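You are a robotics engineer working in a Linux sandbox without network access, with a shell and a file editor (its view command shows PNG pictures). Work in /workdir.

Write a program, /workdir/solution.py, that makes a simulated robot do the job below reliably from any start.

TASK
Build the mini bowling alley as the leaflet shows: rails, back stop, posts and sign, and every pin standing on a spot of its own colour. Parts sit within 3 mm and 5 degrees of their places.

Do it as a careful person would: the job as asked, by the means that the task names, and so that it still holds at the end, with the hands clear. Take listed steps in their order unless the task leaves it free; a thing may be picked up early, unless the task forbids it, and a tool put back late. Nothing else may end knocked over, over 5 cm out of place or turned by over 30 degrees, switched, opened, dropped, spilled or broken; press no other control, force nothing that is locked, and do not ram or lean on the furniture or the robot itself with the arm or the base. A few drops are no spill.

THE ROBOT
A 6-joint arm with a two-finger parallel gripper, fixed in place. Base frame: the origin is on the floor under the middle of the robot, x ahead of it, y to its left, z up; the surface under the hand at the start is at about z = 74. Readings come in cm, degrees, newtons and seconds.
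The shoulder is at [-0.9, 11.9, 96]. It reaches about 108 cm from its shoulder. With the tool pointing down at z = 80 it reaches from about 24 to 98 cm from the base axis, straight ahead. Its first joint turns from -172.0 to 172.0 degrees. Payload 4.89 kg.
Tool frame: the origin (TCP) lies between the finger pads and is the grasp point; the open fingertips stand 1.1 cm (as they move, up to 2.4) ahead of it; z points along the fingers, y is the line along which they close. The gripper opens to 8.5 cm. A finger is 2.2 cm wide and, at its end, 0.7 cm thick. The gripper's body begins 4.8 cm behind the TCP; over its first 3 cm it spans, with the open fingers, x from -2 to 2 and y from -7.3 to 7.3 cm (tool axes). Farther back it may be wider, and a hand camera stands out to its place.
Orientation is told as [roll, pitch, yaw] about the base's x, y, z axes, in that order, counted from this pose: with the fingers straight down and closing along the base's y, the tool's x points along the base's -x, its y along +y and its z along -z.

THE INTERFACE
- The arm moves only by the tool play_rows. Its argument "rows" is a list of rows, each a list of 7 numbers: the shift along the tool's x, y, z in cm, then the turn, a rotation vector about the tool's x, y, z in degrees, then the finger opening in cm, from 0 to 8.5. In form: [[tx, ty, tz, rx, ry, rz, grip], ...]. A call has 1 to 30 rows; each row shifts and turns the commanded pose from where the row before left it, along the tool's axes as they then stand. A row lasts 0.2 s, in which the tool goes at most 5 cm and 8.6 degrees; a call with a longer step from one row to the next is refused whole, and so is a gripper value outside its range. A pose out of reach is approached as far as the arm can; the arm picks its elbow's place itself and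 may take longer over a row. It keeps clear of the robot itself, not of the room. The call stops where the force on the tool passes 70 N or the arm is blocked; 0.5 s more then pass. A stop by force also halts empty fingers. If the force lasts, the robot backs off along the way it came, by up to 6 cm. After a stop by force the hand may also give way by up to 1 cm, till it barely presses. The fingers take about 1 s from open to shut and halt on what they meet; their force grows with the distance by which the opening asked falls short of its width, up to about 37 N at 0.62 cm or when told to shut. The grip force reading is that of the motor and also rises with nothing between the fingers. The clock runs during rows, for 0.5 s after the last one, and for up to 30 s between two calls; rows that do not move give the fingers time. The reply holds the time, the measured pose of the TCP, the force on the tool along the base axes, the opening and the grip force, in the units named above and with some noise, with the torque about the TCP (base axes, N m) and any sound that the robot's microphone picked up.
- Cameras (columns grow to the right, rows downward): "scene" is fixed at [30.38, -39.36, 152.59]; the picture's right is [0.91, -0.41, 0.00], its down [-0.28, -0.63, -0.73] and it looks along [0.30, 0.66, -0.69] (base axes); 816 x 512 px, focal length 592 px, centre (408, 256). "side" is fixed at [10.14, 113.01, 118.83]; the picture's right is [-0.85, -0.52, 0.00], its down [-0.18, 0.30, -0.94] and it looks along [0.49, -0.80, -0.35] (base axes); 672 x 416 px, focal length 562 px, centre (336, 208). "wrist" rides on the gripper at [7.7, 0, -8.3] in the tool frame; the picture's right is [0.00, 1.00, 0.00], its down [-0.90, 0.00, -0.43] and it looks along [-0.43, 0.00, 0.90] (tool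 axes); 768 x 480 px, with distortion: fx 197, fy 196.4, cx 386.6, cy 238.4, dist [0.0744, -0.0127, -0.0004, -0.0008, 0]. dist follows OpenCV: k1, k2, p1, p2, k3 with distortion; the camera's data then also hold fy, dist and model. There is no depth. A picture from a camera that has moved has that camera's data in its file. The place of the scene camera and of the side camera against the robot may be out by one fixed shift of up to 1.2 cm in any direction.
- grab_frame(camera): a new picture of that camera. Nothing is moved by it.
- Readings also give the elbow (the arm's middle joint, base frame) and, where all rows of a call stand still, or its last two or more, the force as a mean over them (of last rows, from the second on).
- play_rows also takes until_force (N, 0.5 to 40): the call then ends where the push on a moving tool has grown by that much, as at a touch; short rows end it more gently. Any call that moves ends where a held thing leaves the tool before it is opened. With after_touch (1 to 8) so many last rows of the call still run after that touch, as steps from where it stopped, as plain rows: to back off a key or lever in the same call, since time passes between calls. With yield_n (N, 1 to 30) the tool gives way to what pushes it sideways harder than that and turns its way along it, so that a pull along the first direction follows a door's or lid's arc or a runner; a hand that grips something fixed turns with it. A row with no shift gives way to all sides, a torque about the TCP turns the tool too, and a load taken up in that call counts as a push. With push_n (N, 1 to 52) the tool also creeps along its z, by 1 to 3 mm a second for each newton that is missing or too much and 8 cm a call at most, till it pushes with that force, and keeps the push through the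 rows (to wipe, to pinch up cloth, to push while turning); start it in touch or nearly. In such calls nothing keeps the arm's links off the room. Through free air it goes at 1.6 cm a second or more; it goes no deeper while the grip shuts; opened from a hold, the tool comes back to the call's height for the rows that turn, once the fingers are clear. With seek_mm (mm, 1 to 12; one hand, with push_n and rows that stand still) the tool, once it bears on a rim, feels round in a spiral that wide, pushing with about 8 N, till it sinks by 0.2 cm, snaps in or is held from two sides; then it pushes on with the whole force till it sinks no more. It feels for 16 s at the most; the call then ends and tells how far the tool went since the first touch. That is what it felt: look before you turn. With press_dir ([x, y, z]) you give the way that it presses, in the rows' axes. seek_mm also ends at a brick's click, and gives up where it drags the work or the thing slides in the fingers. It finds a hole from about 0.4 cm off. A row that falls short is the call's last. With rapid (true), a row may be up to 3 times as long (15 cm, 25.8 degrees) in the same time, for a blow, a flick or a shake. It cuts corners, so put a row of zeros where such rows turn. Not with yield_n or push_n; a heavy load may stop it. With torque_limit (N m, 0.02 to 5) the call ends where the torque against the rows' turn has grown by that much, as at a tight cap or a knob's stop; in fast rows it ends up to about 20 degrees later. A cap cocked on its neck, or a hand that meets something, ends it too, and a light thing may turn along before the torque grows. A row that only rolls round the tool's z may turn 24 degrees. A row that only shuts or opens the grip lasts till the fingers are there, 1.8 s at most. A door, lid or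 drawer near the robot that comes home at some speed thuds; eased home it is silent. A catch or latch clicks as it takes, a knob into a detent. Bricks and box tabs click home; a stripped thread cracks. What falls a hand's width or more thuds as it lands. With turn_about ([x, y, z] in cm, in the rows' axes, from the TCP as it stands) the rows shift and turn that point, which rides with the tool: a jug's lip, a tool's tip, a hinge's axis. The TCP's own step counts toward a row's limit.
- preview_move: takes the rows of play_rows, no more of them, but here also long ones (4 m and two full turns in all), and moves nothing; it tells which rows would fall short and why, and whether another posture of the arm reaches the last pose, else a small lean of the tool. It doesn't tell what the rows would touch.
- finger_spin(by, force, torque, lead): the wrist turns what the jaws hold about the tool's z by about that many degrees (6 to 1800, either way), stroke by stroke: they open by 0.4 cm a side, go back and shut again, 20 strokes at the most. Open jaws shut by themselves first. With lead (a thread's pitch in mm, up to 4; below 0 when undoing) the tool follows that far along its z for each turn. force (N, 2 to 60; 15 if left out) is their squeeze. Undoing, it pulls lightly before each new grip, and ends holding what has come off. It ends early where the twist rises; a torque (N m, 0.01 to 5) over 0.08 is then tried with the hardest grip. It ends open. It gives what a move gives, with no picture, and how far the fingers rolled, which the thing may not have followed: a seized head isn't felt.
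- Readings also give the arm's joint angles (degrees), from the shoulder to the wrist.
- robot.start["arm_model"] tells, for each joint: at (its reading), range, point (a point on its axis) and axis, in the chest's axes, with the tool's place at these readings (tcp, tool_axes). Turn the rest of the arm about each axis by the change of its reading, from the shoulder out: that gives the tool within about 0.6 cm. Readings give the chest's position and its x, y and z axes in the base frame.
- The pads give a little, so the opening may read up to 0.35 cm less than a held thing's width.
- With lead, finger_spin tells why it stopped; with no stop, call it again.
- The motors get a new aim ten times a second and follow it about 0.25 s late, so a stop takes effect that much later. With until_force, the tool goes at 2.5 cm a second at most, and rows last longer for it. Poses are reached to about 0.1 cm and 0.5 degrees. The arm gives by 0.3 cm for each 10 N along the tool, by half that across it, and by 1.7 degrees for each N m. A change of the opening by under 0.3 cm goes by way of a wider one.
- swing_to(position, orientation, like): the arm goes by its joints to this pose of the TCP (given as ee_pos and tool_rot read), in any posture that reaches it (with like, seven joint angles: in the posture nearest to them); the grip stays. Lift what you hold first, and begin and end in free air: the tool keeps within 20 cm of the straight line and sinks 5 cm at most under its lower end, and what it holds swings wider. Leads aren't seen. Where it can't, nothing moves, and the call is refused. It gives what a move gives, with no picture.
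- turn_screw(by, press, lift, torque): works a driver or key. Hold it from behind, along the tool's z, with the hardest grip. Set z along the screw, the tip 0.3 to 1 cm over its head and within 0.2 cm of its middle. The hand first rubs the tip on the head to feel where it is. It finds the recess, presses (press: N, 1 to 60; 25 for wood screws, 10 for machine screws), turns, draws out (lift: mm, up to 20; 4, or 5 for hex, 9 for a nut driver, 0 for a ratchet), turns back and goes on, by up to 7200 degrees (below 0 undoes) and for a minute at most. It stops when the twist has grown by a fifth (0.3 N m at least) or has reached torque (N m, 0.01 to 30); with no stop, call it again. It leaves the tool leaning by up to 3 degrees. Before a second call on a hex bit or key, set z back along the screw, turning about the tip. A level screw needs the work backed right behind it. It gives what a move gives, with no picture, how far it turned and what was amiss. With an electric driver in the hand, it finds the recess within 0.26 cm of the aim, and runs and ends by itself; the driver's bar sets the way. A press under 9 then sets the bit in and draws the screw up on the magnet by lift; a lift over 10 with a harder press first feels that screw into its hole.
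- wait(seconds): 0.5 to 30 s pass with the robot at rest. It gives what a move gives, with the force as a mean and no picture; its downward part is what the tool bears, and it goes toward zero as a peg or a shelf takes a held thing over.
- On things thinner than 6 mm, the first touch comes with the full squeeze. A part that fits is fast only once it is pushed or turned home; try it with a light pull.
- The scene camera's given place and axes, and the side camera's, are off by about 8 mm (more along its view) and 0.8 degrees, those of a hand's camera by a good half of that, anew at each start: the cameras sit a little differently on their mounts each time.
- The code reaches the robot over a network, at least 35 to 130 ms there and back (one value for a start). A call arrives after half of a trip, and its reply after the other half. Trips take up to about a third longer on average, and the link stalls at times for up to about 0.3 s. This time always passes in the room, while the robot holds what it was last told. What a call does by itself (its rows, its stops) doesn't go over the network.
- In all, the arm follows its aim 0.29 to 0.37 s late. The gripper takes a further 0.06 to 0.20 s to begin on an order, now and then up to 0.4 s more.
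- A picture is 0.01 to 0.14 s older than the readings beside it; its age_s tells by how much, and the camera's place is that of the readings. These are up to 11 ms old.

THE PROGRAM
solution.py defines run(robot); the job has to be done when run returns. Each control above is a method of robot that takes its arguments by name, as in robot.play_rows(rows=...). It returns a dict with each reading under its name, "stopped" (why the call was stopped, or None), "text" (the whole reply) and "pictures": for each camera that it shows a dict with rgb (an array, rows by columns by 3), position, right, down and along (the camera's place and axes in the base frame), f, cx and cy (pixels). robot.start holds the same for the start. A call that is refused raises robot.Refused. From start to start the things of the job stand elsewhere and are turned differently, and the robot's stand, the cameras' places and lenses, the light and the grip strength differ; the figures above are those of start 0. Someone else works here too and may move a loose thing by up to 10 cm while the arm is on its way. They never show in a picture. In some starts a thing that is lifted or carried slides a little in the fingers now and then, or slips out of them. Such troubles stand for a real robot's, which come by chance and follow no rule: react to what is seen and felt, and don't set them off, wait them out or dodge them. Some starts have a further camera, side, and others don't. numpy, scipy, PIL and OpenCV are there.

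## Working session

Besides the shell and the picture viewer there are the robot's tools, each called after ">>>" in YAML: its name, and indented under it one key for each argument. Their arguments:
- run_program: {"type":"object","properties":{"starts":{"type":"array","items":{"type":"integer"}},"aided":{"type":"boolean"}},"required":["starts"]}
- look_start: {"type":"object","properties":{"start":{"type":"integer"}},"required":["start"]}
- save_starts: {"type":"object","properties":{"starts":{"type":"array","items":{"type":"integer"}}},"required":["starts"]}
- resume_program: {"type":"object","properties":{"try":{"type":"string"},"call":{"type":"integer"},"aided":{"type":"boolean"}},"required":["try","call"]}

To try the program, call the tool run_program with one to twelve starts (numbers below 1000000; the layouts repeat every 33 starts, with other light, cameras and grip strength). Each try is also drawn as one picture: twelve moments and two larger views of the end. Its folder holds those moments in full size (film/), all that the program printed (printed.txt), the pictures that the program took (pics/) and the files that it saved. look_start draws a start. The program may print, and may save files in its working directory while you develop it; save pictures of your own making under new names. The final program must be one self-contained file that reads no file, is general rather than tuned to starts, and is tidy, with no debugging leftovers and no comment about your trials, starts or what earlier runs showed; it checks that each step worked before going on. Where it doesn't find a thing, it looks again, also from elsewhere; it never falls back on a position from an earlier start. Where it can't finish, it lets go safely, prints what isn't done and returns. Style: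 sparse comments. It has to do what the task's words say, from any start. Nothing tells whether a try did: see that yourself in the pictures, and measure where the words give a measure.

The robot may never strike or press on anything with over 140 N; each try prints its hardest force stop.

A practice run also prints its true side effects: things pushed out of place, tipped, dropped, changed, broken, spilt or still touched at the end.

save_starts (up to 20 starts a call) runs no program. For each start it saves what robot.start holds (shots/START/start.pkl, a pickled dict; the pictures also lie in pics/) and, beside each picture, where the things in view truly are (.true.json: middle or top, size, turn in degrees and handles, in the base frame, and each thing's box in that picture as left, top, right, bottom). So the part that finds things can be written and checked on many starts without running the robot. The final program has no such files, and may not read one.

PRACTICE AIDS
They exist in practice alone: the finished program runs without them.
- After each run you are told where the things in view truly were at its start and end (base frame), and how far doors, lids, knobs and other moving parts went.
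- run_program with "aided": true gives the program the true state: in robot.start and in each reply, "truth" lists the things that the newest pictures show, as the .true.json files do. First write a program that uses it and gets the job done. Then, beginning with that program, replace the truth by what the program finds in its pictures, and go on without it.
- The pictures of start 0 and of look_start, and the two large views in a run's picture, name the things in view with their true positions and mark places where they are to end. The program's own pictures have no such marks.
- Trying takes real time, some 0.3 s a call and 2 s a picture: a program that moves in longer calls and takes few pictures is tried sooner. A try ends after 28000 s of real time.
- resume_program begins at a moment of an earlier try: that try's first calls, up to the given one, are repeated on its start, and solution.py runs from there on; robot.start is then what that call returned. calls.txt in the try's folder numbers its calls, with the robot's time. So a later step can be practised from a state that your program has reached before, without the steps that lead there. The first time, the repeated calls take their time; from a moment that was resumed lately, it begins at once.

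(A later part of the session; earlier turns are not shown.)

```bash
cd /workdir && head -330 p/70_job.py
```

```text
# ---------------------------------------------------------------- the job

class Place:
    def __init__(self, name, kind, at, yaw=0):
        self.name, self.kind, self.pose = name, kind, Pose(at, turn(yaw * Z))


Pick = namedtuple('Pick', 'room tool back opening grip hold')
SIDES = ((-1, 'left'), (1, 'right'))
RAIL_PLACES = [Place(f'{name} rail', RAIL, (side * GROOVE_X, GROOVE_MIDDLE, -GROOVE_DEPTH), 90) for side, name in SIDES[::-1]]
BACK_PLACE = Place('back stop', BACK_STOP, (0, SLOT_Y, 0))
POST_PLACES = [Place(f'{name} post', POST, (side * HOLE_X, HOLE_Y, 0)) for side, name in SIDES]
SIGN_PLACE = Place('sign', SIGN, (0, HOLE_Y, POST.length - SLEEVE_DEPTH))
PIN_PLACES = [Place(f'{colour} pin on spot {i + 1}', PINS[colour], SPOTS[i]) for i, colour in enumerate(SPOT_COLOURS)]
STAGES = [RAIL_PLACES, [BACK_PLACE], POST_PLACES, [SIGN_PLACE], PIN_PLACES[:7], PIN_PLACES[7:]]
PARKING = np.array([(0, 11, 0), (-4.5, 16, 0), (4.5, 16, 0), (-4.5, 7, 0), (4.5, 7, 0)])
# Edges to lean a panel on, as (a point of the edge, the direction away from it, its height over the floor there).
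PROPS = {RAIL: [((-11, y, 0), -X, LANE_RISE) for y in (0, -7, 7)],
         BACK_STOP: [((-GROOVE_X - 0.15, 15, 2.2), -X, LANE_RISE + 2.2), ((0, -21.3, HOLE_DEPTH), -Y, 4.4)]}


class Job(Room):
    def build(self):
        self.find_lane()
        for stage in STAGES:
            self.work_on(stage)
        for _ in range(3):
            self.inspect()
            if not any(map(self.empty, STAGES)):
                break
            for stage in STAGES:
                self.work_on(stage)

    def empty(self, places):
        return [place for place in places if not any(thing.place is place for thing in self.things)]

    def loose(self, kind):
        return [thing for thing in self.things if thing.kind is kind and not thing.place]

    def work_on(self, stage):
        kind = stage[0].kind
        if self.empty({BACK_STOP: RAIL_PLACES, SIGN: POST_PLACES}.get(kind, [])):
            return
        step = self.set_post if kind is POST else self.set_pin if isinstance(kind, Rod) else self.set_panel
        setbacks = 0
        if stage is STAGES[4] and self.empty(stage):
            self.look_at_lane()
        for _ in range(6 * len(stage)):
            if not self.empty(stage) or setbacks > 3 + len(stage) // 2:
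                break
            try:
                step(self.empty(stage))
            except Trouble as trouble:
                print(f'{kind.name if len(stage) < 3 else "pin"}: {trouble}')
                setbacks += 1
                self.let_go()
                self.look_again(kind, setbacks)

    # ---- looking

    def find_lane(self):
        """Finds the lane, fits the camera's place on the hand to it, and surveys the table."""
        middle = np.r_[self.kin.base[:2] + [25, 0], TABLE + LANE_RISE]
        views = [View(picture) for picture in self.arm.robot.start['pictures'].values()]
        score, lane = max((search_lane(view, middle, 90, 0.6) for view in views), key=lambda found: found[0])
        for direction in (0, 35, 70, -35, -70):
            if score > 0.42:
                break
            point = np.r_[self.kin.base[:2], middle[2]] + 58 * heading(direction)
            for view in self.pictures([(point + 38 * Z, point)]):
                score, lane = search_lane(view, point, 60, 0.5)
        if score <= 0.42:
            raise Trouble('the lane is not in sight')
        views, lanes = [], []
        for facing, back, height, lean in ((0, 0, 24, 0), (-85, 7, 21, 22), (-85, -5, 21, -18), (0, 7, 21, 22),
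                                           (85, -5, 21, -18), (85, 7, 21, 22)):
            hub = lane.at(SPOTS.mean(0))
            ahead = heading(bearing(self.outward(hub)) + facing)
            R = turn(lean * np.cross(ahead, Z)) @ axes(-Z, -ahead)
            tool = Pose(hub + height * Z - back * ahead - R @ self.arm.mount.p, R)
            if self.kin.spare(tool.p, R) > 0:
                self.travel(tool)
                view = self.arm.picture()
                score, found = search_lane(view, hub, 16, 0.25)
                if score > 0.42:
                    lane = found
                    views.append(view)
                    lanes.append(lane)
        self.calibrate(views, lanes)
        self.go(self.arm.aim.moved((TABLE + 22 - self.arm.aim.p[2]) * Z))
        survey = self.sweep(0)
        self.calibrate(views + survey, [self.lane] * len(views + survey))
        leaflet = find_leaflet(survey)
        if leaflet:
            self.fence_off(survey, *leaflet)
        self.take_stock(survey)
        if len(self.things) < sum(map(len, STAGES)):
            self.take_stock(self.sweep(1), upset=True)

    def calibrate(self, views, lanes):
        fitted = views and calibrate(views, lanes, self.arm.mount)
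        if not fitted:
            raise Trouble('the spots could not be measured')
        self.arm.mount, self.lane = fitted

    def sweep(self, variant):
        """Pictures of all the table round the lane; each variant takes them from other places."""
        columns = np.array([-8, 4, 16]) - 7 * (variant % 3)
        rows = np.arange(-48, 53, 14) + 7 * (variant % 2)
        rows = rows if self.lane.local(self.arm.aim.p)[1] < 0 else rows[::-1]
        points = self.lane.at([(x, y, 0) for i, y in enumerate(rows) for x in columns[::1 if i % 2 else -1]])
        facings = bearing(self.lane.y) + np.array([0, 180])
        return self.pictures([(point + 28 * Z, point) for point in points], facings=facings, leans=(0,)) \
            if variant == 0 else self.pictures([(point + 30 * Z, point) for point in points])

    def take_stock(self, views, upset=False):
        """Finds anew all that is not yet in its place."""
        self.things = update_pins(views, self.lane, self.lane, TABLE_PATCH,
                                  [thing for thing in self.things if thing.place or thing.kind in PINS.values()])
        speckle = self.empty(RAIL_PLACES + [BACK_PLACE]) and Volume(views, View.speckle, self.lane, TABLE_PATCH)
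        for places in filter(None, map(self.empty, STAGES[:2])):
            wanted = places[0].kind, len(places), self.things
            self.things += find_fallen(views, speckle, self.lane, *wanted) if upset else find_standing(speckle, *wanted)
        del speckle
        if self.empty([SIGN_PLACE]):
            self.things += find_sign(views, self.lane, TABLE_PATCH)
        wood = Volume(views, lambda view: paint(view.chroma, 'wood'), self.lane, TABLE_PATCH)
        self.things += find_posts(views, wood, self.lane, len(self.empty(POST_PLACES)), self.things, self.furniture)
        if not self.empty(RAIL_PLACES):
            self.racks = find_racks(wood, self.furniture + [solid for thing in self.things for solid in thing.kind.solids(thing.pose)])

    def look_again(self, kind, setbacks):
        if kind in PINS.values():
            self.look_at_pins(np.r_[self.arm.aim.p[:2], TABLE + 4])
            if self.racks and sum(thing.kind in PINS.values() for thing in self.things) == len(SPOTS):
                return
        views = self.sweep(setbacks)
        self.follow_lane(views)
        self.take_stock(views, upset=True)

    def look_at_lane(self):
        hub = self.lane.at(SPOTS.mean(0))
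        for eye in ((0, 6, 24), (0, 14, 26), (-6, 8, 30)):
            if self.follow_lane(self.pictures([(hub + self.lane.R @ eye, hub)])):
                return

    def look_at_pins(self, point):
        views = self.look_round(point)
        if views:
            self.follow_lane(views)
            self.things = update_pins(views, self.lane, Pose(point), (50, 50), self.things)
            self.judge_pins()

    def judge_pins(self):
        for pin in self.things:
            if pin.kind in PINS.values():
                foot = self.lane.local(pin.pose.p)
                homes = [place for place in PIN_PLACES if place.kind is pin.kind and norm((foot - place.pose.p)[:2]) < 0.2]
                pin.place = homes[0] if homes and angle_between(pin.pose.z, Z) < 4 else None

    def look_at_panel(self, panel):
        """Measures a panel from places straight over its top edge. Returns whether it showed there."""
        kind, views, taken = panel.kind, [], 0
        if askew(panel.pose):
            views = self.look_round(panel.middle, 4, 21)
            self.follow_lane(views)
            panel.pose, support = kind.fit_face(views, panel.pose) if views else (panel.pose, 0)
            if askew(panel.pose) or support < FACE_PROOF:
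                return support > FACE_PROOF
            views = []
        for i, height in enumerate(np.repeat(np.arange(11 + kind.half / 2.4, 32, 3), 2)):
            below = panel.pose.at(kind.top(kind.holds[0] / 3) + (4.5 if i % 2 else -4.5) * X)
            facings = bearing(panel.pose.y) + np.add.outer([0, 180], [0, 15, -15]).ravel()
            ends = panel.pose.at(kind.top(kind.ends + [-1, 1]))
            for view in self.pictures([(below + height * Z, ends)], facings=facings, leans=(0, 15), pulls=(0,)):
                self.follow_lane([view])
                taken, pose = taken + 1, kind.line_up(view, panel.pose, (1.0, 0.5))
                if pose:
                    panel.pose = pose
                    views += [view] if abs(pose.local(view.pose.p)[1]) < 0.9 else []
            pose = len(views) > 1 and kind.locate(views, panel.pose)
            if pose:
                panel.pose = pose
                return True
            if taken - len(views) > 2:
                break
        return False

    def look_at_post(self, post):
        views = self.look_round(post.middle, 3)
        post.pose, support = fit_at_rest(views, post, 0.05 if post.upright else 0.6)
        post.rechecked = True
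        if support < 0.25 or has_gone(views, post):
            raise Trouble('it does not show where it was')
        if not post.upright:
            ends = []
            for post.pose in (post.pose, post.pose @ Pose(POST.length * Z, turn(180 * X))):
                ends.append((max(pick.room for pick in self.rod_picks(post) if pick.grip.z[2] < -0.4), post.pose))
            post.pose = max(ends, key=lambda end: end[0])[1]

    def look_at_load(self):
        """Measures how the held thing sits in the fingers, and returns its pose."""
        view = self.arm.picture()
        self.follow_lane([view])
        pose = self.held.kind.locate_held(view, self.load, self.grip.at(PAD), self.first_sight)
        if pose:
            self.grip = pose.inverse() @ self.arm.pose
        return self.load

    @property
    def load(self):
        return self.arm.pose @ self.grip.inverse()

    def inspect(self):
        """Takes as not done whatever has left its place. The back stop tells of the rails, and the sign of the posts."""
        for panel in [thing for thing in self.things if thing.place in (BACK_PLACE, SIGN_PLACE)]:
            pose = panel.pose
            if not self.look_at_panel(panel):
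                panel.pose = pose
            elif not self.seated(panel, panel.place):
                panel.place = None
        self.look_at_pins(self.lane.at(SPOTS.mean(0) + 3 * Y + 4 * Z))

    # ---- taking and letting go

    def take(self, thing, way, back, gauge, lift, grazing=False):
        """Goes in from `back` beside these poses of the tool, grips the thing where it is `gauge` thick, and lifts it."""
        tool, opening, self.gauge = way[-1], self.arm.grip, gauge
        self.travel(way[0].moved(back))
        reached = self.arm.move(*way, step=0.5, force=6)
        if grazing and norm(self.arm.pose.p - tool.p) < 0.5:
            self.arm.move(tool @ Pose(0.3 * Z), step=0.2, force=4) if reached else None
            reached = self.arm.move(self.arm.aim @ Pose(0.12 * Z))
        if reached:
            met = thing.pose.inverse() @ self.arm.pose
            self.arm.hand(0)
        if not reached or not self.gripping:
            self.misses.append(way[0])
            self.arm.hand(opening)
            self.go(self.arm.aim.moved(back))
            raise Trouble('it was not between the fingers' if reached else 'the hand met something on its way in')
        meant = thing.pose.inverse() @ tool
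        self.held, self.origin, thing.place = thing, self.arm.aim, None
        self.grip = Pose(met.p - meant.y * meant.local(met.p)[1], meant.R @ turn(rotvec_of(meant.R.T @ met.R) * Y))
        self.first_sight = self.arm.picture(), self.load
        if lift:
            self.go(self.arm.aim.moved(lift * Z), step=1.2)

    @property
    def gripping(self):
        return abs(self.arm.opening - self.gauge) < 0.36

    def lower(self, goal, force, gentle=1.0):
        """Lowers the load till it bears, slowly over the last stretch. Returns how far above the goal it stopped."""
        if self.arm.aim.p[2] < goal.p[2] + gentle or self.arm.move(goal.moved(gentle * Z), step=0.5, force=force):
            self.arm.move(goal.moved(-0.5 * Z), step=0.2, force=force)
        if not self.gripping:
            raise Trouble('it slipped out')
        return self.arm.pose.p[2] - goal.p[2]

    def release(self, back, margin=1.7):
        thing, self.held = self.held, None
        thing.pose = self.load
        self.arm.hand(min(self.gauge + margin, 8.5))
        self.go(self.arm.aim.moved(back), step=1.5)

    def let_go(self):
        """Puts back what the hand still holds, and draws the hand clear."""
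        self.arm.play(np.zeros((2, 6)))
        if self.held and self.gripping:
            try:
                self.go(self.arm.aim.moved(4 * Z))
                self.travel(self.origin.moved(6 * Z))
                self.lower(self.origin, 6)
            except Trouble:
                self.arm.move(self.arm.aim.moved(-20 * Z), force=5)
            self.release(-4 * self.arm.aim.z)
        elif self.held:
            self.things.remove(self.held)
            self.held = None
        self.arm.move(self.arm.aim.moved(max(TABLE + 14 - self.arm.aim.p[2], 0) * Z), force=10)

    def best_setting(self, poses, grip, rise, opening):
        """Of these poses for a thing, the one that leaves the hand most room, as (room, pose)."""
        held, self.held = self.held, None
        others, self.things = self.things, [thing for thing in self.things if thing is not held]
        tools = [pose @ grip for pose in poses]
        rooms = np.minimum(self.rate(tools, rise * Z, opening), self.rate(tools, [-5 * tool.z for tool in tools], opening))
        self.held, self.things = held, others
        turning = [self.kin.between(self.arm.aim, tool, 1)[2] for tool in tools]
        best = np.argmax(np.minimum(rooms, 1.2) - np.array(turning) / 1000)
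        return rooms[best], poses[best]

    # ---- rails, back stop and sign

    def targets(self, panel, place):
        """Where a panel may go next, in the lane's frame: to its place, or, if it lies flat, to lean on an edge."""
        if panel.kind is SIGN or not panel.kind.flat(panel.pose):
            return [place.pose @ Pose(R=turn(yaw * Z)) for yaw in ((0,) if panel.kind is RAIL else (0, 180))]
        poses = []
        for edge, away, height in PROPS[panel.kind]:
            up, normal = unit(0.84 * Z - away), unit(Z + 0.84 * away)
            R = axes(up, np.cross(normal, up) * np.sign(panel.pose.y[2]))
            poses.append(Pose(edge + 0.3 * normal - (height - 0.8) / up[2] * up, R))
        loose = [thing for thing in self.things if not thing.place and thing is not panel]
        return [pose for pose in poses if not any(map(Thing(panel.kind, self.lane @ pose).touches, loose))]

    def plan_panel(self, panel, place):
        """The best way to move a panel toward its place, as (merit, grip, its next pose in the lane's frame)."""
        options, flat = [(-np.inf, None, None)], panel.kind.flat(panel.pose)
        for grip, target in itertools.product(panel.kind.grips(panel.pose), self.targets(panel, place)):
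            entry, goal = panel.pose @ grip.entry, self.lane @ target @ grip.tool
            room = min(self.rate([entry], -6 * entry.z, grip.opening, TABLE, panel)[0] + 0.4 * flat,
                       *self.rate([goal, goal], [6 * Z, -5 * goal.z], min(grip.gauge + 1.5, 8.5), TABLE, panel) + 0.4 * flat)
            missed = sum(norm(miss.p - entry.p) < 1.2 for miss in self.misses)
            merit = min(room, 0.8) - self.kin.between(entry, goal, 1)[2] / 2000 + grip.liking - 0.2 * missed
            options.append((merit if room > -0.5 else -np.inf, grip, target))
        return max(options, key=lambda option: option[0])

    def set_panel(self, places):
        """One move toward filling these places: checks a panel that was just set, sets it true, or fetches one."""
        kind = places[0].kind
        pairs = [(panel, place) for place in places for panel in self.loose(kind)]
        near = [pair for pair in pairs if norm(self.offset(*pair).mean(0)) < 2.5 and not askew(pair[0].pose)]
        if not pairs:
            raise Trouble('not found')
        panel, place = near[0] if near else max(pairs[:len(self.loose(kind))],
                                                key=lambda pair: self.plan_panel(*pair)[0] + 2 * askew(pair[0].pose))
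```

```bash
cd /workdir && tail -n +331 p/70_job.py
```

```text
        if not self.look_at_panel(panel):
            raise Trouble('it does not show where it was')
        fallen, flat, off = askew(panel.pose), kind.flat(panel.pose), self.offset(panel, place)
        if not fallen and self.seated(panel, place):
            panel.place = place
            return
        engaged = not fallen and np.abs(off[:, :2]).max() < 1.0 and off[:, 2].max() < kind.travel - 0.35
        _, grip, target = self.plan_panel(panel, place)
        if not grip:
            raise Trouble('no room for the hand')
        if engaged:
            goal = self.lane @ target
            panel.pose = goal @ Pose(goal.local(panel.pose.p) * [1, 0, 1])
        way = [panel.pose @ grip.entry]
        if fallen and not flat:
            panel.pose = panel.pose @ Pose(R=grip.entry.R @ grip.tool.R.T)
            way.append(panel.pose @ grip.tool)
        self.arm.grip = grip.opening
        self.take(panel, way, -4 * way[0].z, grip.gauge, lift=0 if engaged else 6, grazing=flat and kind is not SIGN)
        if flat and kind is not SIGN:
            return self.lean(target)
        if fallen and not flat:
            self.square_up()
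        if not engaged:
            self.travel((self.lane @ target @ self.grip).moved((kind.travel + 3) * Z))
        self.seat(target, engaged)
        self.release(-5 * self.arm.aim.z)

    def lean(self, target):
        """Leaves a panel, held by its two long edges, leaning so that its top edge can be gripped."""
        panel, goal = self.held, self.lane @ target @ self.grip
        self.travel(goal.moved(4 * Z))
        self.lower(goal.moved(0.5 * Z), 4)
        self.release(-5 * goal.z, margin=0.8)
        panel.pose = panel.pose.moved(-0.5 * Z)

    def square_up(self):
        """Presses the held panel's lower edge on the lane, which sets it level in the fingers and tells how deep it sits."""
        poses = [self.lane @ Pose((x, 1.5, 0.4), turn(yaw * Z)) for x in (0, -4.5, 4.5) for yaw in (90, -90)]
        pose = self.best_setting(self.free(self.held, poses) or poses, self.grip, 4, self.gauge + 1.7)[1]
        goal = (pose @ self.grip).moved(-0.4 * Z)
        self.travel(goal.moved(4 * Z))
        self.grip = self.grip.moved((self.lower(goal.moved(-1.5 * Z), 9, gentle=3.5) - 1.5) * Z)
        self.go(self.arm.aim.moved(3 * Z))
        self.first_sight = self.arm.picture(), self.load

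    def seated(self, panel, place):
        off = self.offset(panel, place)
        return (np.abs(off.mean(0)) < panel.kind.slack).all() and (np.abs(off[:, 1:]) < (0.55, 0.45)).all()

    def offset(self, panel, place):
        """How far the ends of a panel's top edge lie from where they belong, in the place's axes."""
        ends = panel.kind.top(panel.kind.ends)
        found = (self.lane @ place.pose).local(panel.pose.at(ends))
        return (found if panel.kind is RAIL else found[np.argsort(found[:, 0])]) - ends

    def seat(self, target, engaged):
        """Lets the held panel down into its place, and leaves it standing true there."""
        kind = self.held.kind
        load, shift = self.load if engaged else self.look_at_load(), 0.0
        for attempt in range(7):
            height = (self.lane @ target).local(load.p)[2] if engaged else kind.travel + 0.7
            goal = self.lane @ target @ Pose(shift * X) @ self.grip
            self.go(goal.moved(height * Z))
            self.lower(goal, kind.push * (1 + 0.7 * engaged), gentle=kind.travel + 0.4)
            load = self.look_at_load()
            if (self.lane @ target).local(load.at(self.grip.p * X))[2] > 0.33 and kind is not BACK_STOP:
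                self.arm.feel_for_gap(10, 4)
                load = self.look_at_load()
            foot = (self.lane @ target).local(load.at([-kind.half * X, kind.half * X]))
            along, _, height = foot.mean(0)
            if height < 0.25 and (foot[:, 2].max() < 0.45 or attempt > 1):
                self.go(self.lane @ target @ Pose([np.clip(along, -0.1, 0.1) * (kind is RAIL), 0, height]) @ self.grip)
                return
            engaged = kind is BACK_STOP and height < 2.0
            if not engaged:
                self.go(self.arm.aim.moved((kind.travel + 0.7 - foot[:, 2].min()) * Z))
                riding = foot[0, 2] - foot[1, 2]
                shift = shift + 0.15 * np.sign(riding) if abs(riding) > 0.4 and kind is RAIL else 0.1 * (attempt + 1) * (-1) ** attempt
        raise Trouble('it does not go in')

    # ---- posts and pins

    def rod_picks(self, rod):
        """The best way to take a rod for each place on it and each tilt of the hand from its axis."""
        kind, picks = rod.kind, []
        if rod.upright:
            frames = [rod.pose @ Pose(R=turn(yaw * Z)) for yaw in range(0, 360, 15)]
            holds, tilts = kind.holds[:1], (0, 15, 30, 45)
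        else:
            frames = [Pose(rod.pose.p, axes(rod.pose.z, up * Z)) for up in (1, -1)]
            holds, tilts = kind.holds, (45, 55, 65, 90, 115, 130, 138)
        for hold, tilt in itertools.product(holds, dict.fromkeys(side * tilt for tilt in tilts for side in (1, -1))):
            options = [(frame, frame @ kind.grip(hold, tilt)) for frame in frames]
            options = [(frame, tool) for frame, tool in options if tool.z[2] < -0.5]
            lowest = [tool.at([[-1.1, 0, 2.4], [1.1, 0, 2.4]])[:, 2].min() for _, tool in options]
            tools = [tool.moved(max(rod.floor + kind.radius / 5 - low, 0) * Z) for (_, tool), low in zip(options, lowest)]
            backs = [tool.z * max(TABLE + 12 - tool.p[2], 5) / tool.z[2] for tool in tools]
            turning = np.array([self.kin.between(self.arm.aim, tool, 1)[2] for tool in tools])
            found = []
            for margin in (1.8, 0.6):
                opening = kind.width(hold) + margin
                rooms = self.rate(tools, backs, opening, rod.floor - 1, rod) - 0.3 * (1.8 - margin)
                i = np.argmax(np.minimum(rooms, 1.2) - turning / 1000)
                found.append(Pick(rooms[i], tools[i], backs[i], opening, options[i][0].inverse() @ tools[i], hold))
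                if rooms[i] > 0.7:
                    break
            picks.append(max(found, key=lambda pick: pick.room))
            if tilt == 0 and picks[-1].room > 0.9:
                break
        return picks

    def plan_rod(self, rod, picks, poses, least):
        """The best way to bring a rod to one of these poses with that much room, as (merit, rod, pick, pose), or None."""
        poses, plans = self.free(rod, poses), []
        for pick in picks:
            by_head = pick.hold > rod.kind.length / 2
            fitting = [pose for pose in poses if (pose @ pick.grip).z[2] < -0.4 and (by_head or pose.z[2] < 0.5)]
            if pick.room >= least and fitting:
                self.held = rod
                room, pose = self.best_setting(fitting, pick.grip, 4, rod.kind.width(pick.hold) + 1.7)
                self.held = None
                if room >= max(least, 0.2):
                    merit = min(pick.room, 1.2) + min(room, 1.2) - angle_between(pick.grip.z, -Z) / 60 + by_head
                    plans.append((merit, rod, pick, pose))
        return max(plans, key=lambda plan: plan[0], default=None)

    def free(self, rod, poses):
        others = [thing for thing in self.things if thing is not rod]
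        return [pose for pose in poses if not any(Thing(rod.kind, pose).touches(other) for other in others)]

    def standing(self, at):
        return [self.lane @ Pose(at, turn(yaw * Z)) for yaw in range(0, 360, 15)]

    def lying(self, kind):
        """Poses on the lane from which a lying rod can be stood up."""
        poses = []
        for at, yaw in itertools.product(PARKING[:3], (90, 135, 45)):
            foot = at - kind.length / 2 * heading(yaw) + kind.radius * Z
            both = [self.lane @ Pose(foot, axes(heading(yaw), up * Z)) for up in (1, -1)]
            if any(pick.room > 0.4 and pick.hold == kind.holds[0] and pick.grip.z[2] < -0.4
                   for pick in self.rod_picks(Thing(kind, both[0]))):
                poses += both
        return poses

    def choose_move(self, places):
        """Plans a rod's move to its place, else to where it can be taken better, else that of one in its way."""
        wanted = [rod for kind in dict.fromkeys(place.kind for place in places) for rod in self.loose(kind)]
        if not wanted:
            raise Trouble('not found')
        picks = {}

        def best(rods, poses, least):
            picks.update({rod: self.rod_picks(rod) for rod in rods if rod not in picks})
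            plans = [self.plan_rod(rod, picks[rod], poses(rod), least) for rod in rods]
            return max(filter(None, plans), key=lambda plan: plan[0], default=None)

        def park(rods, least):
            rods = [rod for rod in rods if rod.moves < 3]
            for at in PARKING:
                plan = best(rods, lambda rod: self.standing(at), least)
                if plan:
                    return plan
            return best([rod for rod in rods if not rod.upright], lambda rod: self.lying(rod.kind), least)

        blockers = [thing for thing in self.things if isinstance(thing.kind, Rod) and thing not in wanted
                    and (thing.kind is not POST or not thing.place) and any(norm(thing.middle - rod.middle) < 11 for rod in wanted)]
        for least in (0.4, 0.0, -0.5):
            for kind in dict.fromkeys(place.kind for place in places):
                for place in places:
                    plan = place.kind is kind and best(self.loose(kind), lambda rod: self.standing(place.pose.p), least)
                    if plan:
                        return plan[1:], place
                plan = park(self.loose(kind), least)
                if plan:
                    return plan[1:], None
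            plan = park([thing for thing in blockers if not thing.place or least < 0.4], least)
            if plan:
                return plan[1:], None
        raise Trouble('no room for the hand')

    def take_rod(self, rod, pick, lift):
        """Checks from close by that the rod and its neighbours are as expected, and takes it."""
        tool, back, self.arm.grip = pick.tool, pick.back, pick.opening
        self.travel(tool.moved(back))
        view = self.arm.picture()
        pose, support = fit_at_rest([view], rod)
        near = [thing for thing in self.things if thing.kind in PINS.values() and norm(thing.middle - rod.middle) < 16]
        doubt = support < rod.kind.proof or norm(pose.p - rod.pose.p) > 0.9
        if doubt and has_gone([view], rod) or not rod.rechecked and (doubt or any(has_gone([view], thing, 0.25) for thing in near)):
            rod.rechecked = True
            raise Trouble('things are not as last seen')
        pose = rod.pose if doubt else pose
        tool = tool.moved(pose.at(pick.hold * Z) - rod.pose.at(pick.hold * Z))
        rod.pose = Pose(pose.p, axes(pose.z, np.cross(pose.z, tool.y)))
        rod.moves += 1
        tool = Pose(rod.pose.at(rod.pose.local(tool.p) * [1, 0, 1]), turn(swing(tool.y, -rod.pose.y)) @ tool.R)
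        self.take(rod, [tool], back, rod.kind.width(pick.hold), lift)

    def put_rod(self, pose):
        """Stands or lays the held rod on the lane."""
        rod, grip = self.held, self.grip
        if not rod.upright:
            self.travel((pose @ grip).moved(10 * Z))
            self.look_at_load()
            if angle_between(grip.z, self.grip.z) > 5:
                pose = self.other_setting(pose)
        target = self.lane.inverse() @ pose
        goal = pose @ self.grip
        self.travel(goal.moved(3 * Z))
        for attempt in range(5):
            short = self.lower(goal, 4, gentle=2.3)
            if not self.arm.stopped:
                self.lower(goal.moved(-1.5 * Z), 4)
            if short > 2:
                raise Trouble('something is in its way')
            if norm((self.load.p - pose.p)[:2]) < 0.11 or attempt == 4:
                break
            self.go(goal.moved((short + 0.8) * Z))
        self.release(-5 * self.arm.aim.z)
        rod.pose, rod.rechecked = self.lane @ target, False

    def other_setting(self, pose):
        """A pose at the same place, or else a free one, that suits the way the rod now sits in the fingers."""
        for at in [self.lane.local(pose.p) * [1, 1, 0], *PARKING]:
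            poses = self.free(self.held, self.standing(at))
            room, pose = self.best_setting(poses, self.grip, 4, self.gauge + 1.7) if poses else (0, None)
            if room > 0.2:
                return pose
        raise Trouble('it has turned in the fingers')

    def set_pin(self, places):
        (pin, pick, pose), place = self.choose_move(places)
        self.take_rod(pin, pick, lift=5)
        self.put_rod(pose)
        view = self.arm.picture()
        pose, support = fit_at_rest([view], pin, leeway=0.01)
        if support > pin.kind.proof:
            pin.pose = pose
            self.judge_pins()
        if pin.place is not place or support <= pin.kind.proof:
            self.look_at_pins(pin.middle)

    def set_post(self, places):
        for post in self.loose(POST):
            if not post.rechecked:
                self.look_at_post(post)
        (post, pick, pose), place = self.choose_move(places)
        self.take_rod(post, pick, lift=6)
        if not place:
            return self.put_rod(pose)
        # From the lane's side, the camera sees the post's foot against the mat.
        facing = max((self.lane @ Pose(place.pose.p, turn(yaw * Z)) for yaw in (90, -90)),
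                     key=lambda pose: (pose @ self.grip).x @ self.lane.y)
        if self.best_setting([facing], self.grip, HOLE_DEPTH + 5, self.gauge + 1.7)[0] > 0.5:
            pose = facing
        target = self.lane.inverse() @ pose
        for shifts in HOLE_SEARCH:
            self.travel((self.lane @ target @ self.grip).moved((HOLE_DEPTH + 5) * Z))
            self.look_at_load()
            for shift in shifts:
                goal = self.lane @ target @ Pose((*shift, 0)) @ self.grip
                if self.arm.aim.p[2] < goal.p[2] + HOLE_DEPTH + 3:
                    self.go(goal.moved((HOLE_DEPTH + 0.6) * Z))
                short = self.lower(goal.moved((HOLE_DEPTH - 0.8) * Z), 4, gentle=1.4) - 0.8
                if short < -0.6:
                    self.lower(goal, 10)
                    post.place = place
                    self.release(7 * Z)
                    post.pose = self.lane @ place.pose
                    return
                self.go(self.arm.aim.moved((0.6 - min(short, 0)) * Z))
                if short > 0.35:
                    self.grip = self.grip.moved(short * Z)
                    break
        raise Trouble('it does not go into its hole')


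HOLE_SEARCH = [[(0, 0), (0, 0), (0, 0)], [(0, 0), (0.15, 0), (-0.15, 0)],
               [(0, 0), (0.15, 0.1), (-0.15, -0.1), (0.3, 0), (-0.3, 0), (-0.15, 0.1), (0.15, -0.1)],
               [(x, y) for x in (0, 0.2, -0.2, 0.4, -0.4, 0.6, -0.6) for y in (0, 0.17, -0.17)]]


def run(robot):
    job = Job(robot)
    try:
        job.build()
    except (Trouble, robot.Refused) as trouble:
        print(f'Stopped: {trouble}')
    job.let_go()
    undone = [place.name for stage in STAGES for place in job.empty(stage)]
    print('Not done: ' + ', '.join(undone) if undone else 'The bowling alley is built.')
```

```bash
cd /workdir && cat build.py ed.py dev/trace.py dev/drop.py dev/log.py; cat t61.py mock.py off.py common.py lg.sh
```

```text
import glob,sys
dev=len(sys.argv)>1
parts=sorted(glob.glob('/workdir/p/[0-9]*.py'))
src=''.join(open(f).read() for f in parts)
open('/workdir/core.py','w').write(src)
if dev: src+=''.join('\n\n'+open(f'/workdir/dev/{n}.py').read() for n in sys.argv[1:])
open('/workdir/solution.py','w').write(src)
print(len(src.splitlines()),'lines', 'DEV' if dev else 'FINAL')
def sub(path, old, new, cnt=1):
    path='/workdir/'+path; s=open(path).read(); assert s.count(old)>=1, (path, old[:60]); open(path,'w').write(s.replace(old,new,cnt))
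def between(path, a, b, new):
    path='/workdir/'+path; s=open(path).read(); i=s.index(a); j=s.index(b,i) if b else len(s); open(path,'w').write(s[:i]+new+s[j:])
import functools as _ft, traceback as _tb
T0 = _time.time(); CALLS = [0]; NOW = [0]; TRUTH = [None]; JOB = []
_print = print
def say(*a):
    with open('trace.txt', 'a') as f: _print('[%d c%d p%d]' % (_time.time() - T0, CALLS[0], len(LOG)), *a, file=f)
def print(*a): say('>>', *a); _print('[c%d]' % CALLS[0], *a)
def verdict(j, robot):
    T = {}
    for cam in ('scene', 'wrist'):
        for t in robot.grab_frame(camera=cam).get('truth') or []: T[t['name'], tuple(t['centre'])] = t
    if not T: return
    out = []
    for p in [p for st in STAGES for p in st]:
        key = {'post': 'post', 'rail': 'rail', 'back stop': 'back', 'sign': 'sign'}.get(p.kind.name, p.kind.name.split()[0])
        mid = p.pose.at({'post': 6.7, 'rail': 3.0, 'back': 4.1, 'sign': 2.75}.get(key, 4.2) * Z)
        c = [(norm(j.lane.local(t['centre']) - mid), t['tilt']) for t in T.values() if key in t['name']]
        out.append('%s%.2f%s' % (key[0], min(c)[0], '/%d' % min(c)[1] if min(c)[1] > 1 else '') if c else key[0] + '?')
    print('errors', ' '.join(out))
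class Abort(BaseException): pass
LIMIT = [750, 3]
class _Count:
    def __init__(s, r): s.r = r; s.start = r.start; s.Refused = r.Refused
    def __getattr__(s, n):
        f = getattr(s.r, n)
        def g(**k):
            if CALLS[0] > LIMIT[0]: raise Abort('call limit')
            CALLS[0] += 1; rep = f(**k); TRUTH[0] = rep.get('truth') or TRUTH[0]; return rep
        return g
def true_of(kind, pose):
    if not TRUTH[0]: return ''
    mid = pose.at(kind.length / 2 * Z) if isinstance(kind, Rod) else pose.at(kind.top_line[:, 1].max() / 2 * Z)
    key = {'post': 'post', 'rail': 'rail', 'back stop': 'back', 'sign': 'sign'}.get(kind.name, kind.name.split()[0])
    c = [t for t in TRUTH[0] if key in t['name']]
    if not c: return 'not in truth'
    t = min(c, key=lambda t: norm(mid - t['centre']))
    yaw = '' if isinstance(kind, Rod) else ' dyaw %.1f' % ((bearing(pose.x) - t['yaw'] + 90) % 180 - 90)
    return 'e%s t%.1f/%s%s' % ((mid - t['centre']) @ JOB[0].lane.R, angle_between(pose.z, Z), t['tilt'], yaw)
def _wrap(cls, name, after=None, before=None):
    f = getattr(cls, name)
    @_ft.wraps(f)
    def g(self, *a, **k):
        old = TAG[0]; TAG[0] = name
        pre = before(self, *a, **k) if before else None
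        try: r = f(self, *a, **k)
        finally: TAG[0] = old
        if after: after(self, r, pre, *a, **k)
        return r
    setattr(cls, name, g)
def _loc(j, p): return j.lane.local(p)
def _gr(j): return j.grip
def _note(**k): LOG[-1].update(k)
def _P(p): return (p.p, p.R)
def _load(j, r, g0):
    d = g0 @ j.grip.inverse()
    _note(kind=j.held.kind.name, pose=_P(j.arm.pose @ g0.inverse()), pivot=g0.at(PAD), first=j.first_sight[0].index, first_pose=_P(j.first_sight[1]))
    say('load', j.held.kind.name, 'None' if g0 is j.grip else 'd %s %s' % (d.p, rotvec_of(d.R)), 'at', _loc(j, r.p), true_of(j.held.kind, r))
_wrap(Job, 'look_at_load', _load, _gr)
_wrap(Job, 'look_at_panel', lambda j, r, pre, t: say('panel', t.kind.name, r, _loc(j, t.pose.p), 'yaw %.1f' % (bearing(t.pose.x) - bearing(j.lane.x)), true_of(t.kind, t.pose)))
_locate = Panel.locate
def _ploc(k, views, pose): LOG[views[-1].index].update(kind=k.name, pose=_P(pose), views=[v.index for v in views]); return _locate(k, views, pose)
Panel.locate = _ploc
_wrap(Job, 'take', None, lambda j, t, way, back, gauge, lift, **k: (_note(kind=t.kind.name, pose=_P(t.pose)) if isinstance(t.kind, Rod) else 0, say("take", t.kind.name, _loc(j, t.pose.p), 'tilt %.0f/%.0f' % (angle_between(way[-1].z, -t.pose.z), angle_between(way[-1].z, -Z)), 's %.1f' % t.pose.local(way[-1].p)[0], 'open %.1f' % j.arm.grip, true_of(t.kind, t.pose))))
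_wrap(Job, 'lower', lambda j, r, pre, *a, **k: say('lower short %.2f' % r, 'F', j.arm.force @ j.lane.R, (j.arm.stopped or '')[:12]))
_wrap(Arm, 'feel_for_gap', lambda a, r, p0, *x: say('seek', (a.pose.p - p0.p) @ JOB[0].lane.R, a.stopped), lambda a, *x: a.pose)
_wrap(Job, 'take_stock', lambda j, r, pre, v, **k: say('stock', ' '.join(t.kind.name[:2] + ('' if t.upright else 'L') + ('*' if t.place else '') for t in j.things)))
_wrap(Job, 'look_at_pins', lambda j, r, pre, v: say('pins', ' '.join('%s%s%s(%.2f,%.2f)' % (t.kind.name[0], '' if t.upright else 'L', '*' if t.place else '', *(_loc(j, t.pose.p) - (t.place.pose.p if t.place else 0))[:2]) for t in j.things if t.kind in PINS.values())))
_wrap(Room, 'follow_lane', lambda j, r, l0, v: l0 is not j.lane and say('lane moved', l0.local(j.lane.p), '%.2f' % (bearing(j.lane.x) - bearing(l0.x))), lambda j, v: j.lane)
_wrap(Job, 'look_at_post', lambda j, r, pre, t: say('post', true_of(t.kind, t.pose)))
_wrap(Job, 'sweep'); _wrap(Job, 'take_rod'); _wrap(Job, 'set_pin'); _wrap(Job, 'find_lane', lambda j, r, pre: say('lane', j.lane.p, '%.2f' % bearing(j.lane.x)))
def _lg(j):
    say('let_go'); LIMIT[1] -= 1
    if LIMIT[1] < 0: raise Abort('troubles')
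_wrap(Job, 'let_go', None, _lg)
def _panel_pre(j, t): return t.pose

_init = Job.__init__
def _ji(self, robot): _init(self, robot); JOB.append(self)
Job.__init__ = _ji
_run = run
def run(robot):
    try: _run(_Count(robot))
    except Abort as a: print('ABORT', a)
    except Exception: print(_tb.format_exc())
    finally:
        j = JOB[0]
        if j.lane: verdict(j, robot); dump(lane=_P(j.lane), mount=_P(j.arm.mount))
        say('end')
import random as _rnd
DROP = {'post': [0, 1], 'sign': [0], 'pin': [0, 3, 6, 8]}
_SEEN = {}; _LEFT = [None]; LIMIT[:] = [1700, 16]
_take0 = Job.take
def _take(j, thing, tool, back, gauge, lift, **k):
    key = 'pin' if thing.kind in PINS.values() else thing.kind.name
    n = len([t for t in j.things if t.place and (t.kind in PINS.values() if key == 'pin' else t.kind is thing.kind)])
    _LEFT[0] = None
    if lift and n in DROP.get(key, []) and (key, n) not in _SEEN:
        _SEEN[key, n] = 1; _LEFT[0] = _rnd.Random(int(j.lane.p[0] * 1e4) + len(_SEEN)).randint(3, 22)
    _take0(j, thing, tool, back, gauge, lift, **k)
Job.take = _take
_play0 = Arm.play
def _play(a, rows, **o):
    j = JOB[0]
    if _LEFT[0] is None or not j.held or a.grip > 0: return _play0(a, rows, **o)
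    if len(rows) <= _LEFT[0] and not o:
        _LEFT[0] -= len(rows); return _play0(a, rows, **o)
    k = 0 if o else _LEFT[0]; _LEFT[0] = None
    rows = [[*map(float, r), 0.0 if i < k - 1 else j.gauge + 1.2] for i, r in enumerate(([] if o else list(rows[:k + 2])) + [np.zeros(6)] * 2)]
    a.read(a.robot.play_rows(rows=rows)); say('DROP', j.held.kind.name, j.lane.local(a.pose.p))
    _play0(a, np.zeros((1, 6))); a.stopped = 'test drop'
Arm.play = _play
_ts = Job.take_stock
def _ts2(j, v, **k):
    _ts(j, v, **k)
    say('loose', [(t.kind.name[:2], j.lane.local(t.middle).round(1).tolist(), true_of(t.kind, t.pose)) for t in j.things if not t.place and not t.upright], 'racks', len(j.racks))
Job.take_stock = _ts2
import pickle as _pickle, time as _time
np.set_printoptions(suppress=True, precision=2, linewidth=220)
LOG = []
_picture = Arm.picture
def _logged_picture(self):
    grab = self.robot.grab_frame
    box = {}
    class Proxy:
        def grab_frame(s, camera):
            box['rep'] = grab(camera=camera); return box['rep']
    robot, self.robot = self.robot, Proxy()
    try: view = _picture(self)
    finally: self.robot = robot
    pic = dict(box['rep']['pictures']['wrist']); pic['rgb'] = cv2.imencode('.png', pic['rgb'])[1]
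    LOG.append(dict(pic=pic, tool=(self.pose.p, self.pose.R), opening=self.opening, mount=(self.mount.p, self.mount.R), truth=box['rep'].get('truth'), tag=TAG[0]))
    view.index = len(LOG) - 1
    return view
TAG = ['']
Arm.picture = _logged_picture
def dump(**extra): _pickle.dump(dict(views=LOG, **extra), open('log.pkl', 'wb'))
from t57 import *
import mock
def job_from(run,s,idx):
    j=mock.make_job(s,built=False)
    if idx: V,L=case(run,idx)
    else:
        fs=sorted(glob.glob(f'runs/{run}/pics/*wrist.json')); L=j.lane; C=[frompic(f) for f in fs[1:7]]
        m,L=calibrate(C,[search_lane(v,L.at(SPOTS.mean(0)),16,0.25)[1] for v in C],M0); V=[frompic(f,m,2.0) for f in fs[34:58]]
    j.lane=L; j.follow_lane(V); return j,V
def report(j):
    for t in j.things:
        if isinstance(t.kind,Panel):
            place={RAIL:RAIL_PLACES[0],BACK_STOP:BACK_PLACE,SIGN:SIGN_PLACE}[t.kind]; t0=time.time()
            m,g,target=j.plan_panel(t,place)
            print('  ',t.kind.name,desc(t.kind,j.lane,t.pose),'merit %.2f'%m,g and 's %.1f slant %.0f tool %s open %.1f -> %s'%(g.tool.p[0],angle_between(g.entry.z,g.tool.z),(t.pose@g.entry).z@j.lane.R,g.opening,target.p),'%.1fs'%(time.time()-t0))
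if __name__=='__main__':
  for run,s,idx in (('026_start14',14,range(73,97)),('026_start18',18,range(68,92)),('025_start6',6,None)):
    j,V=job_from(run,s,idx); t=time.time(); j.take_stock(V,upset=True); print(run,'%.0fs'%(time.time()-t),' '.join(t.kind.name[:2] for t in j.things)); report(j)
from off import *
def make_job(s,flip=False,built=True,jit=2.6):
    class R: start=pickle.load(open(f'/workdir/shots/{s}/start.pkl','rb'))
    j=Job(R()); o,a=true_lane(s); j.lane=L=Pose(o,turn(np.degrees(a)*Z))
    up=L.R@[np.sin(np.radians(30)),0,np.cos(np.radians(30))]; normal=L.R@[np.cos(np.radians(30)),0,-np.sin(np.radians(30))]
    import core; core.find_stand_end=lambda v,l,s: np.sign(s)*26.2; j.fence_off([],Pose(L.at([18.3,jit,-2.3]),axes(up,unit(np.cross(normal,Z)))),20.7); j.fixtures[1].pose=j.fixtures[1].pose.moved(-jit*L.y)
    for t in truth(s):
        if 'pin' in t['name']:
            k=PINS[t['name'].split()[0]]; c=np.array(t['centre'])
            if t['tilt']<45: j.things.append(Thing(k,Pose(c-4.22*Z)))
            else:
                d=heading(t['yaw']+90.); d=d*np.sign(d@(c-L.at([4.6,30,0])))*(-1 if flip else 1)
                j.things.append(Thing(k,Pose(c-4.25*d,axes(d,Z))))
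    if built:
        for st in STAGES[:4]:
            for p in st: t=Thing(p.kind,L@p.pose); t.place=p; j.things.append(t)
    def go(*goals,step=2): j.arm.aim=j.arm.pose=goals[-1]
    j.go=go
    go(Pose(L.at([0,-10,26]),axes(-Z,-X)))
    return j
def dry(j,verbose=False):
    out=[]
    for st in STAGES[4:]:
        for _ in range(30):
            if not j.empty(st): break
            try:
                (rod,pick,pose),place=j.choose_move(j.empty(st))
                room,tool,back,j.arm.grip=pick[:4]; j.arm.opening=j.arm.grip
                j.travel(tool.moved(back)); j.go(tool)
                rod.pose=Pose(rod.pose.p,axes(rod.pose.z,np.cross(rod.pose.z,tool.y))); rod.moves+=1
                j.held,j.grip,rod.place=rod,rod.pose.inverse()@tool,None; j.arm.opening=rod.kind.width(pick.hold)
                tilt=angle_between(tool.z,-rod.pose.z)
                j.go(tool.moved(5*Z))
                if not rod.upright: j.travel((pose@j.grip).moved(10*Z))
                j.travel((pose@j.grip).moved(3*Z)); j.held=None
                was=rod.upright; rod.pose,rod.place=pose,place; j.go((pose@j.grip)@Pose(-5*Z))
                if not place or not was or room<0.4: out.append('%s%s%.0f%s(%.1f)'%(rod.kind.name[0],'' if was else 'L' if pick.hold>5 else 'Lbody',tilt,'' if place else '>S' if rod.upright else '>L',room))
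            except Trouble as e:
                out.append('TROUBLE %s: %s'%(e,[(t.kind.name[0],j.lane.local(t.middle)[:2].round(0).tolist(),round(norm((t.middle-j.kin.base)[:2]))) for t in j.things if not t.place and any(p.kind is t.kind for p in st)])); j.held=None; break
    return out
if __name__=='__main__':
    import sys
    from multiprocessing import Pool
    def one(a):
        t=time.time(); j=make_job(*a)
        if a[1] and all(t.upright for t in j.things): return None
        r=dry(j); return '%s %s %.0fs %s'%(a[0],'flip' if a[1] else '',time.time()-t,' '.join(r))
    ss=[int(a) for a in sys.argv[1:]] or range(33)
    with Pool(2) as p:
        for r in p.imap(one,[(s,f) for s in ss for f in (False,True)]):
            if r: print(r,flush=True)
from core import *
from common import *
import time,glob
np.set_printoptions(suppress=True,precision=2,linewidth=220)
def mkview(e,mount):
    pic=dict(e['pic']); pic['rgb']=cv2.imdecode(pic['rgb'],1)
    class R:
        def grab_frame(s,camera): return {'pictures':{'wrist':pic}}
    a=Arm.__new__(Arm); a.robot=R(); a.pose=Pose(*e['tool']); a.opening=e['opening']; a.mount=mount
    v=a.picture(); v.tag=e['tag']; v.truth=e['truth']; v.opening=e['opening']; return v
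def load(run,tags=None,idx=None):
    d=pickle.load(open(f'/workdir/runs/{run}/log.pkl','rb')); m=Pose(*d['mount'])
    V=[]
    for i,e in enumerate(d['views']):
        if (tags is None or any(e['tag'].startswith(t) for t in tags)) and (idx is None or i in idx): V.append(mkview(e,m)); V[-1].index=i
    return V,Pose(*d['lane']),m
def bgr(v): return np.ascontiguousarray(v.rgb[...,::-1].astype(np.uint8))
S13=[2,4,8,9,13,20,25,28]
_D={}
def raw(run):
    if run not in _D: _D[run]=pickle.load(open(f'/workdir/runs/{run}/log.pkl','rb'))
    return _D[run]
def get(run,i):
    d=raw(run); e=d['views'][i]; v=mkview(e,Pose(*d['mount'])); v.index=i; v.e=e
    v.guess=Pose(*e['pose']) if 'pose' in e else None
    return v
def tagged(run,tag,kind=''):
    return [i for i,e in enumerate(raw(run)['views']) if e['tag']==tag and kind in e.get('kind','')]
def mosaic(ims,cols=2,name='v/a.png'):
    ims=list(ims)+[np.zeros_like(ims[0])]*(-len(ims)%cols)
    cv2.imwrite('/workdir/'+name,np.vstack([np.hstack(ims[i:i+cols]) for i in range(0,len(ims),cols)]))
def dots(im,v,pts,col=(0,0,255),K=1,o=(0,0)):
    for a in v.pixel(np.reshape(pts,(-1,3))): cv2.circle(im,(int(round((a[0]-o[0]+.5)*K-.5)),int(round((a[1]-o[1]+.5)*K-.5))),1,col,-1)
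    return im
def crop(v,x,y,w,h,K): return cv2.resize(bgr(v)[y:y+h,x:x+w],None,fx=K,fy=K,interpolation=cv2.INTER_CUBIC)
import numpy as np, pickle, json, cv2
def truth(s):
    things={}
    for c in ('scene','wrist','side'):
        for t in json.load(open(f'/workdir/shots/{s}/pics/000_{c}.true.json'))['things']:
            things[(t['name'],tuple(t['centre']))]=t
    return list(things.values())
def true_lane(s):
    T=truth(s); b=[t for t in T if t['name']=='back stop'][0]; r=[t for t in T if t['name']=='side rail']
    a=np.radians(b['yaw']); 
    rc=np.mean([t['centre'] for t in r],0)[:2]
    for a in (a,a+np.pi):
        X=np.array([np.cos(a),np.sin(a)]);Y=np.array([-X[1],X[0]])
        if (rc-b['centre'][:2])@Y>0: break
    o=np.array(b['centre'][:2])-7.6*X+26.5*Y
    return np.r_[o,76.3],a
#!/bin/bash
sed 's/array//g; s/stopped in row 5: it sank.*/sank/; s/stopped in r$/S/; s/  */ /g; s/\[ /[/g; s/ \]/]/g' runs/$1/trace.txt | cut -c1-${W:-125} | sed -n "${2:-1,999}p"
```

```bash
cd /workdir && diff <(sed -n '/^def find_sign/,/^def surface_points/p' p_bak_ctx9/50_find.py) <(sed -n '/^def find_sign/,/^def surface_points/p' p/50_find.py); sed -n '/def plan_panel/,/def set_panel/p' p_bak_ctx9/70_job.py; ls runs; du -sh runs; df -h . | tail -1; free -m; nproc
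```

```text
4,10c4,14
<     weights, angles = np.r_[np.full(24, 1 / 24), np.full(24, -0.3 / 24)], np.arange(0, 180, 4)
<     flat, around = Pose((0, 2.75, 0.8), turn(90 * X)), SIGN.MIDDLE + (face - SIGN.MIDDLE) * [1.3, 1, 2.4]
<     for _, pose in itertools.islice(volume.search(flat.at(np.r_[face, around]), weights, angles, [TABLE, MAT, frame.p[2]], 0.3), 1):
<         pose = SIGN.locate_lying(nearest_views(views, pose.p), pose @ flat)
<         if pose:
<             return [Thing(SIGN, pose)]
<     for _, pose in volume.search(np.r_[face, face[::2] + 2 * Y, face[1::2] - 2 * Y], weights, angles, [TABLE, MAT], 0.1):
---
>     weights, around = np.r_[np.full(24, 1 / 24), np.full(24, -0.3 / 24)], SIGN.MIDDLE + (face - SIGN.MIDDLE) * [1.3, 1, 2.4]
>     fits = []
>     for roll in (90, 60, 35):
>         model = Pose(0.8 * Z, turn(roll * X))
>         guesses = volume.search(model.at(np.r_[face, around]), weights, np.arange(0, 360, 4), np.arange(TABLE, 81, 0.8), 0.3)
>         fits += [SIGN.fit_face(views, pose @ model) for _, pose in itertools.islice(guesses, 1)]
>     pose, support = max(fits, key=lambda fit: fit[1], default=(None, 0))
>     if support > FACE_PROOF and angle_between(pose.z, Z) > 15:
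>         return [Thing(SIGN, pose)]
>     for _, pose in volume.search(np.r_[face, face[::2] + 2 * Y, face[1::2] - 2 * Y], weights, np.arange(0, 180, 4),
>                                  [TABLE, MAT, frame.p[2]], 0.1):
    def plan_panel(self, panel, place):
        """The best way to take a panel to its place, as (merit, grip, width in the fingers, its pose in the lane's frame)."""
        options = []
        for (liking, grip, gauge), yaw in itertools.product(panel.kind.grips(panel.pose), (0,) if panel.kind is RAIL else (0, 180)):
            target = place.pose @ Pose(R=turn(yaw * Z))
            tool, goal = panel.pose @ grip, self.lane @ target @ grip
            room = self.rate([tool, goal, goal], [6 * Z, 6 * Z, -5 * goal.z], gauge + 1.5, TABLE, panel).min()
            options.append((min(room, 0.8) - self.kin.between(tool, goal, 1)[2] / 2000 + liking, grip, gauge, target))
        return max(options, key=lambda option: option[0])

    def set_panel(self, places):
002_start1
004_start0
005_start0
006_start0
007_start0
008_start0
009_start0
010_start0
011_start0
012_start0
013_start13
013_start2
013_start20
013_start25
013_start28
013_start4
013_start8
013_start9
014_start0
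014_start8
015_start0
015_start13
015_start25
015_start8
016_start12
016_start25
016_start8
016_start9
017_start25
017_start4
017_start8
017_start9
021_start15
021_start17
021_start2
021_start20
021_start24
021_start25
021_start31
021_start8
022_start17
022_start20
022_start24
022_start25
023_start0
023_start33
023_start66
023_start99
024_start10
024_start2
024_start35
024_start5
025_start11
025_start3
025_start6
025_start7
026_start14
026_start16
026_start18
4.6G	runs
/dev/vda        252G  6.2G   75G   8% /
               total        used        free      shared  buff/cache   available
Mem:            3987         317        3711          13         164        3669
Swap:              0           0           0
2
```

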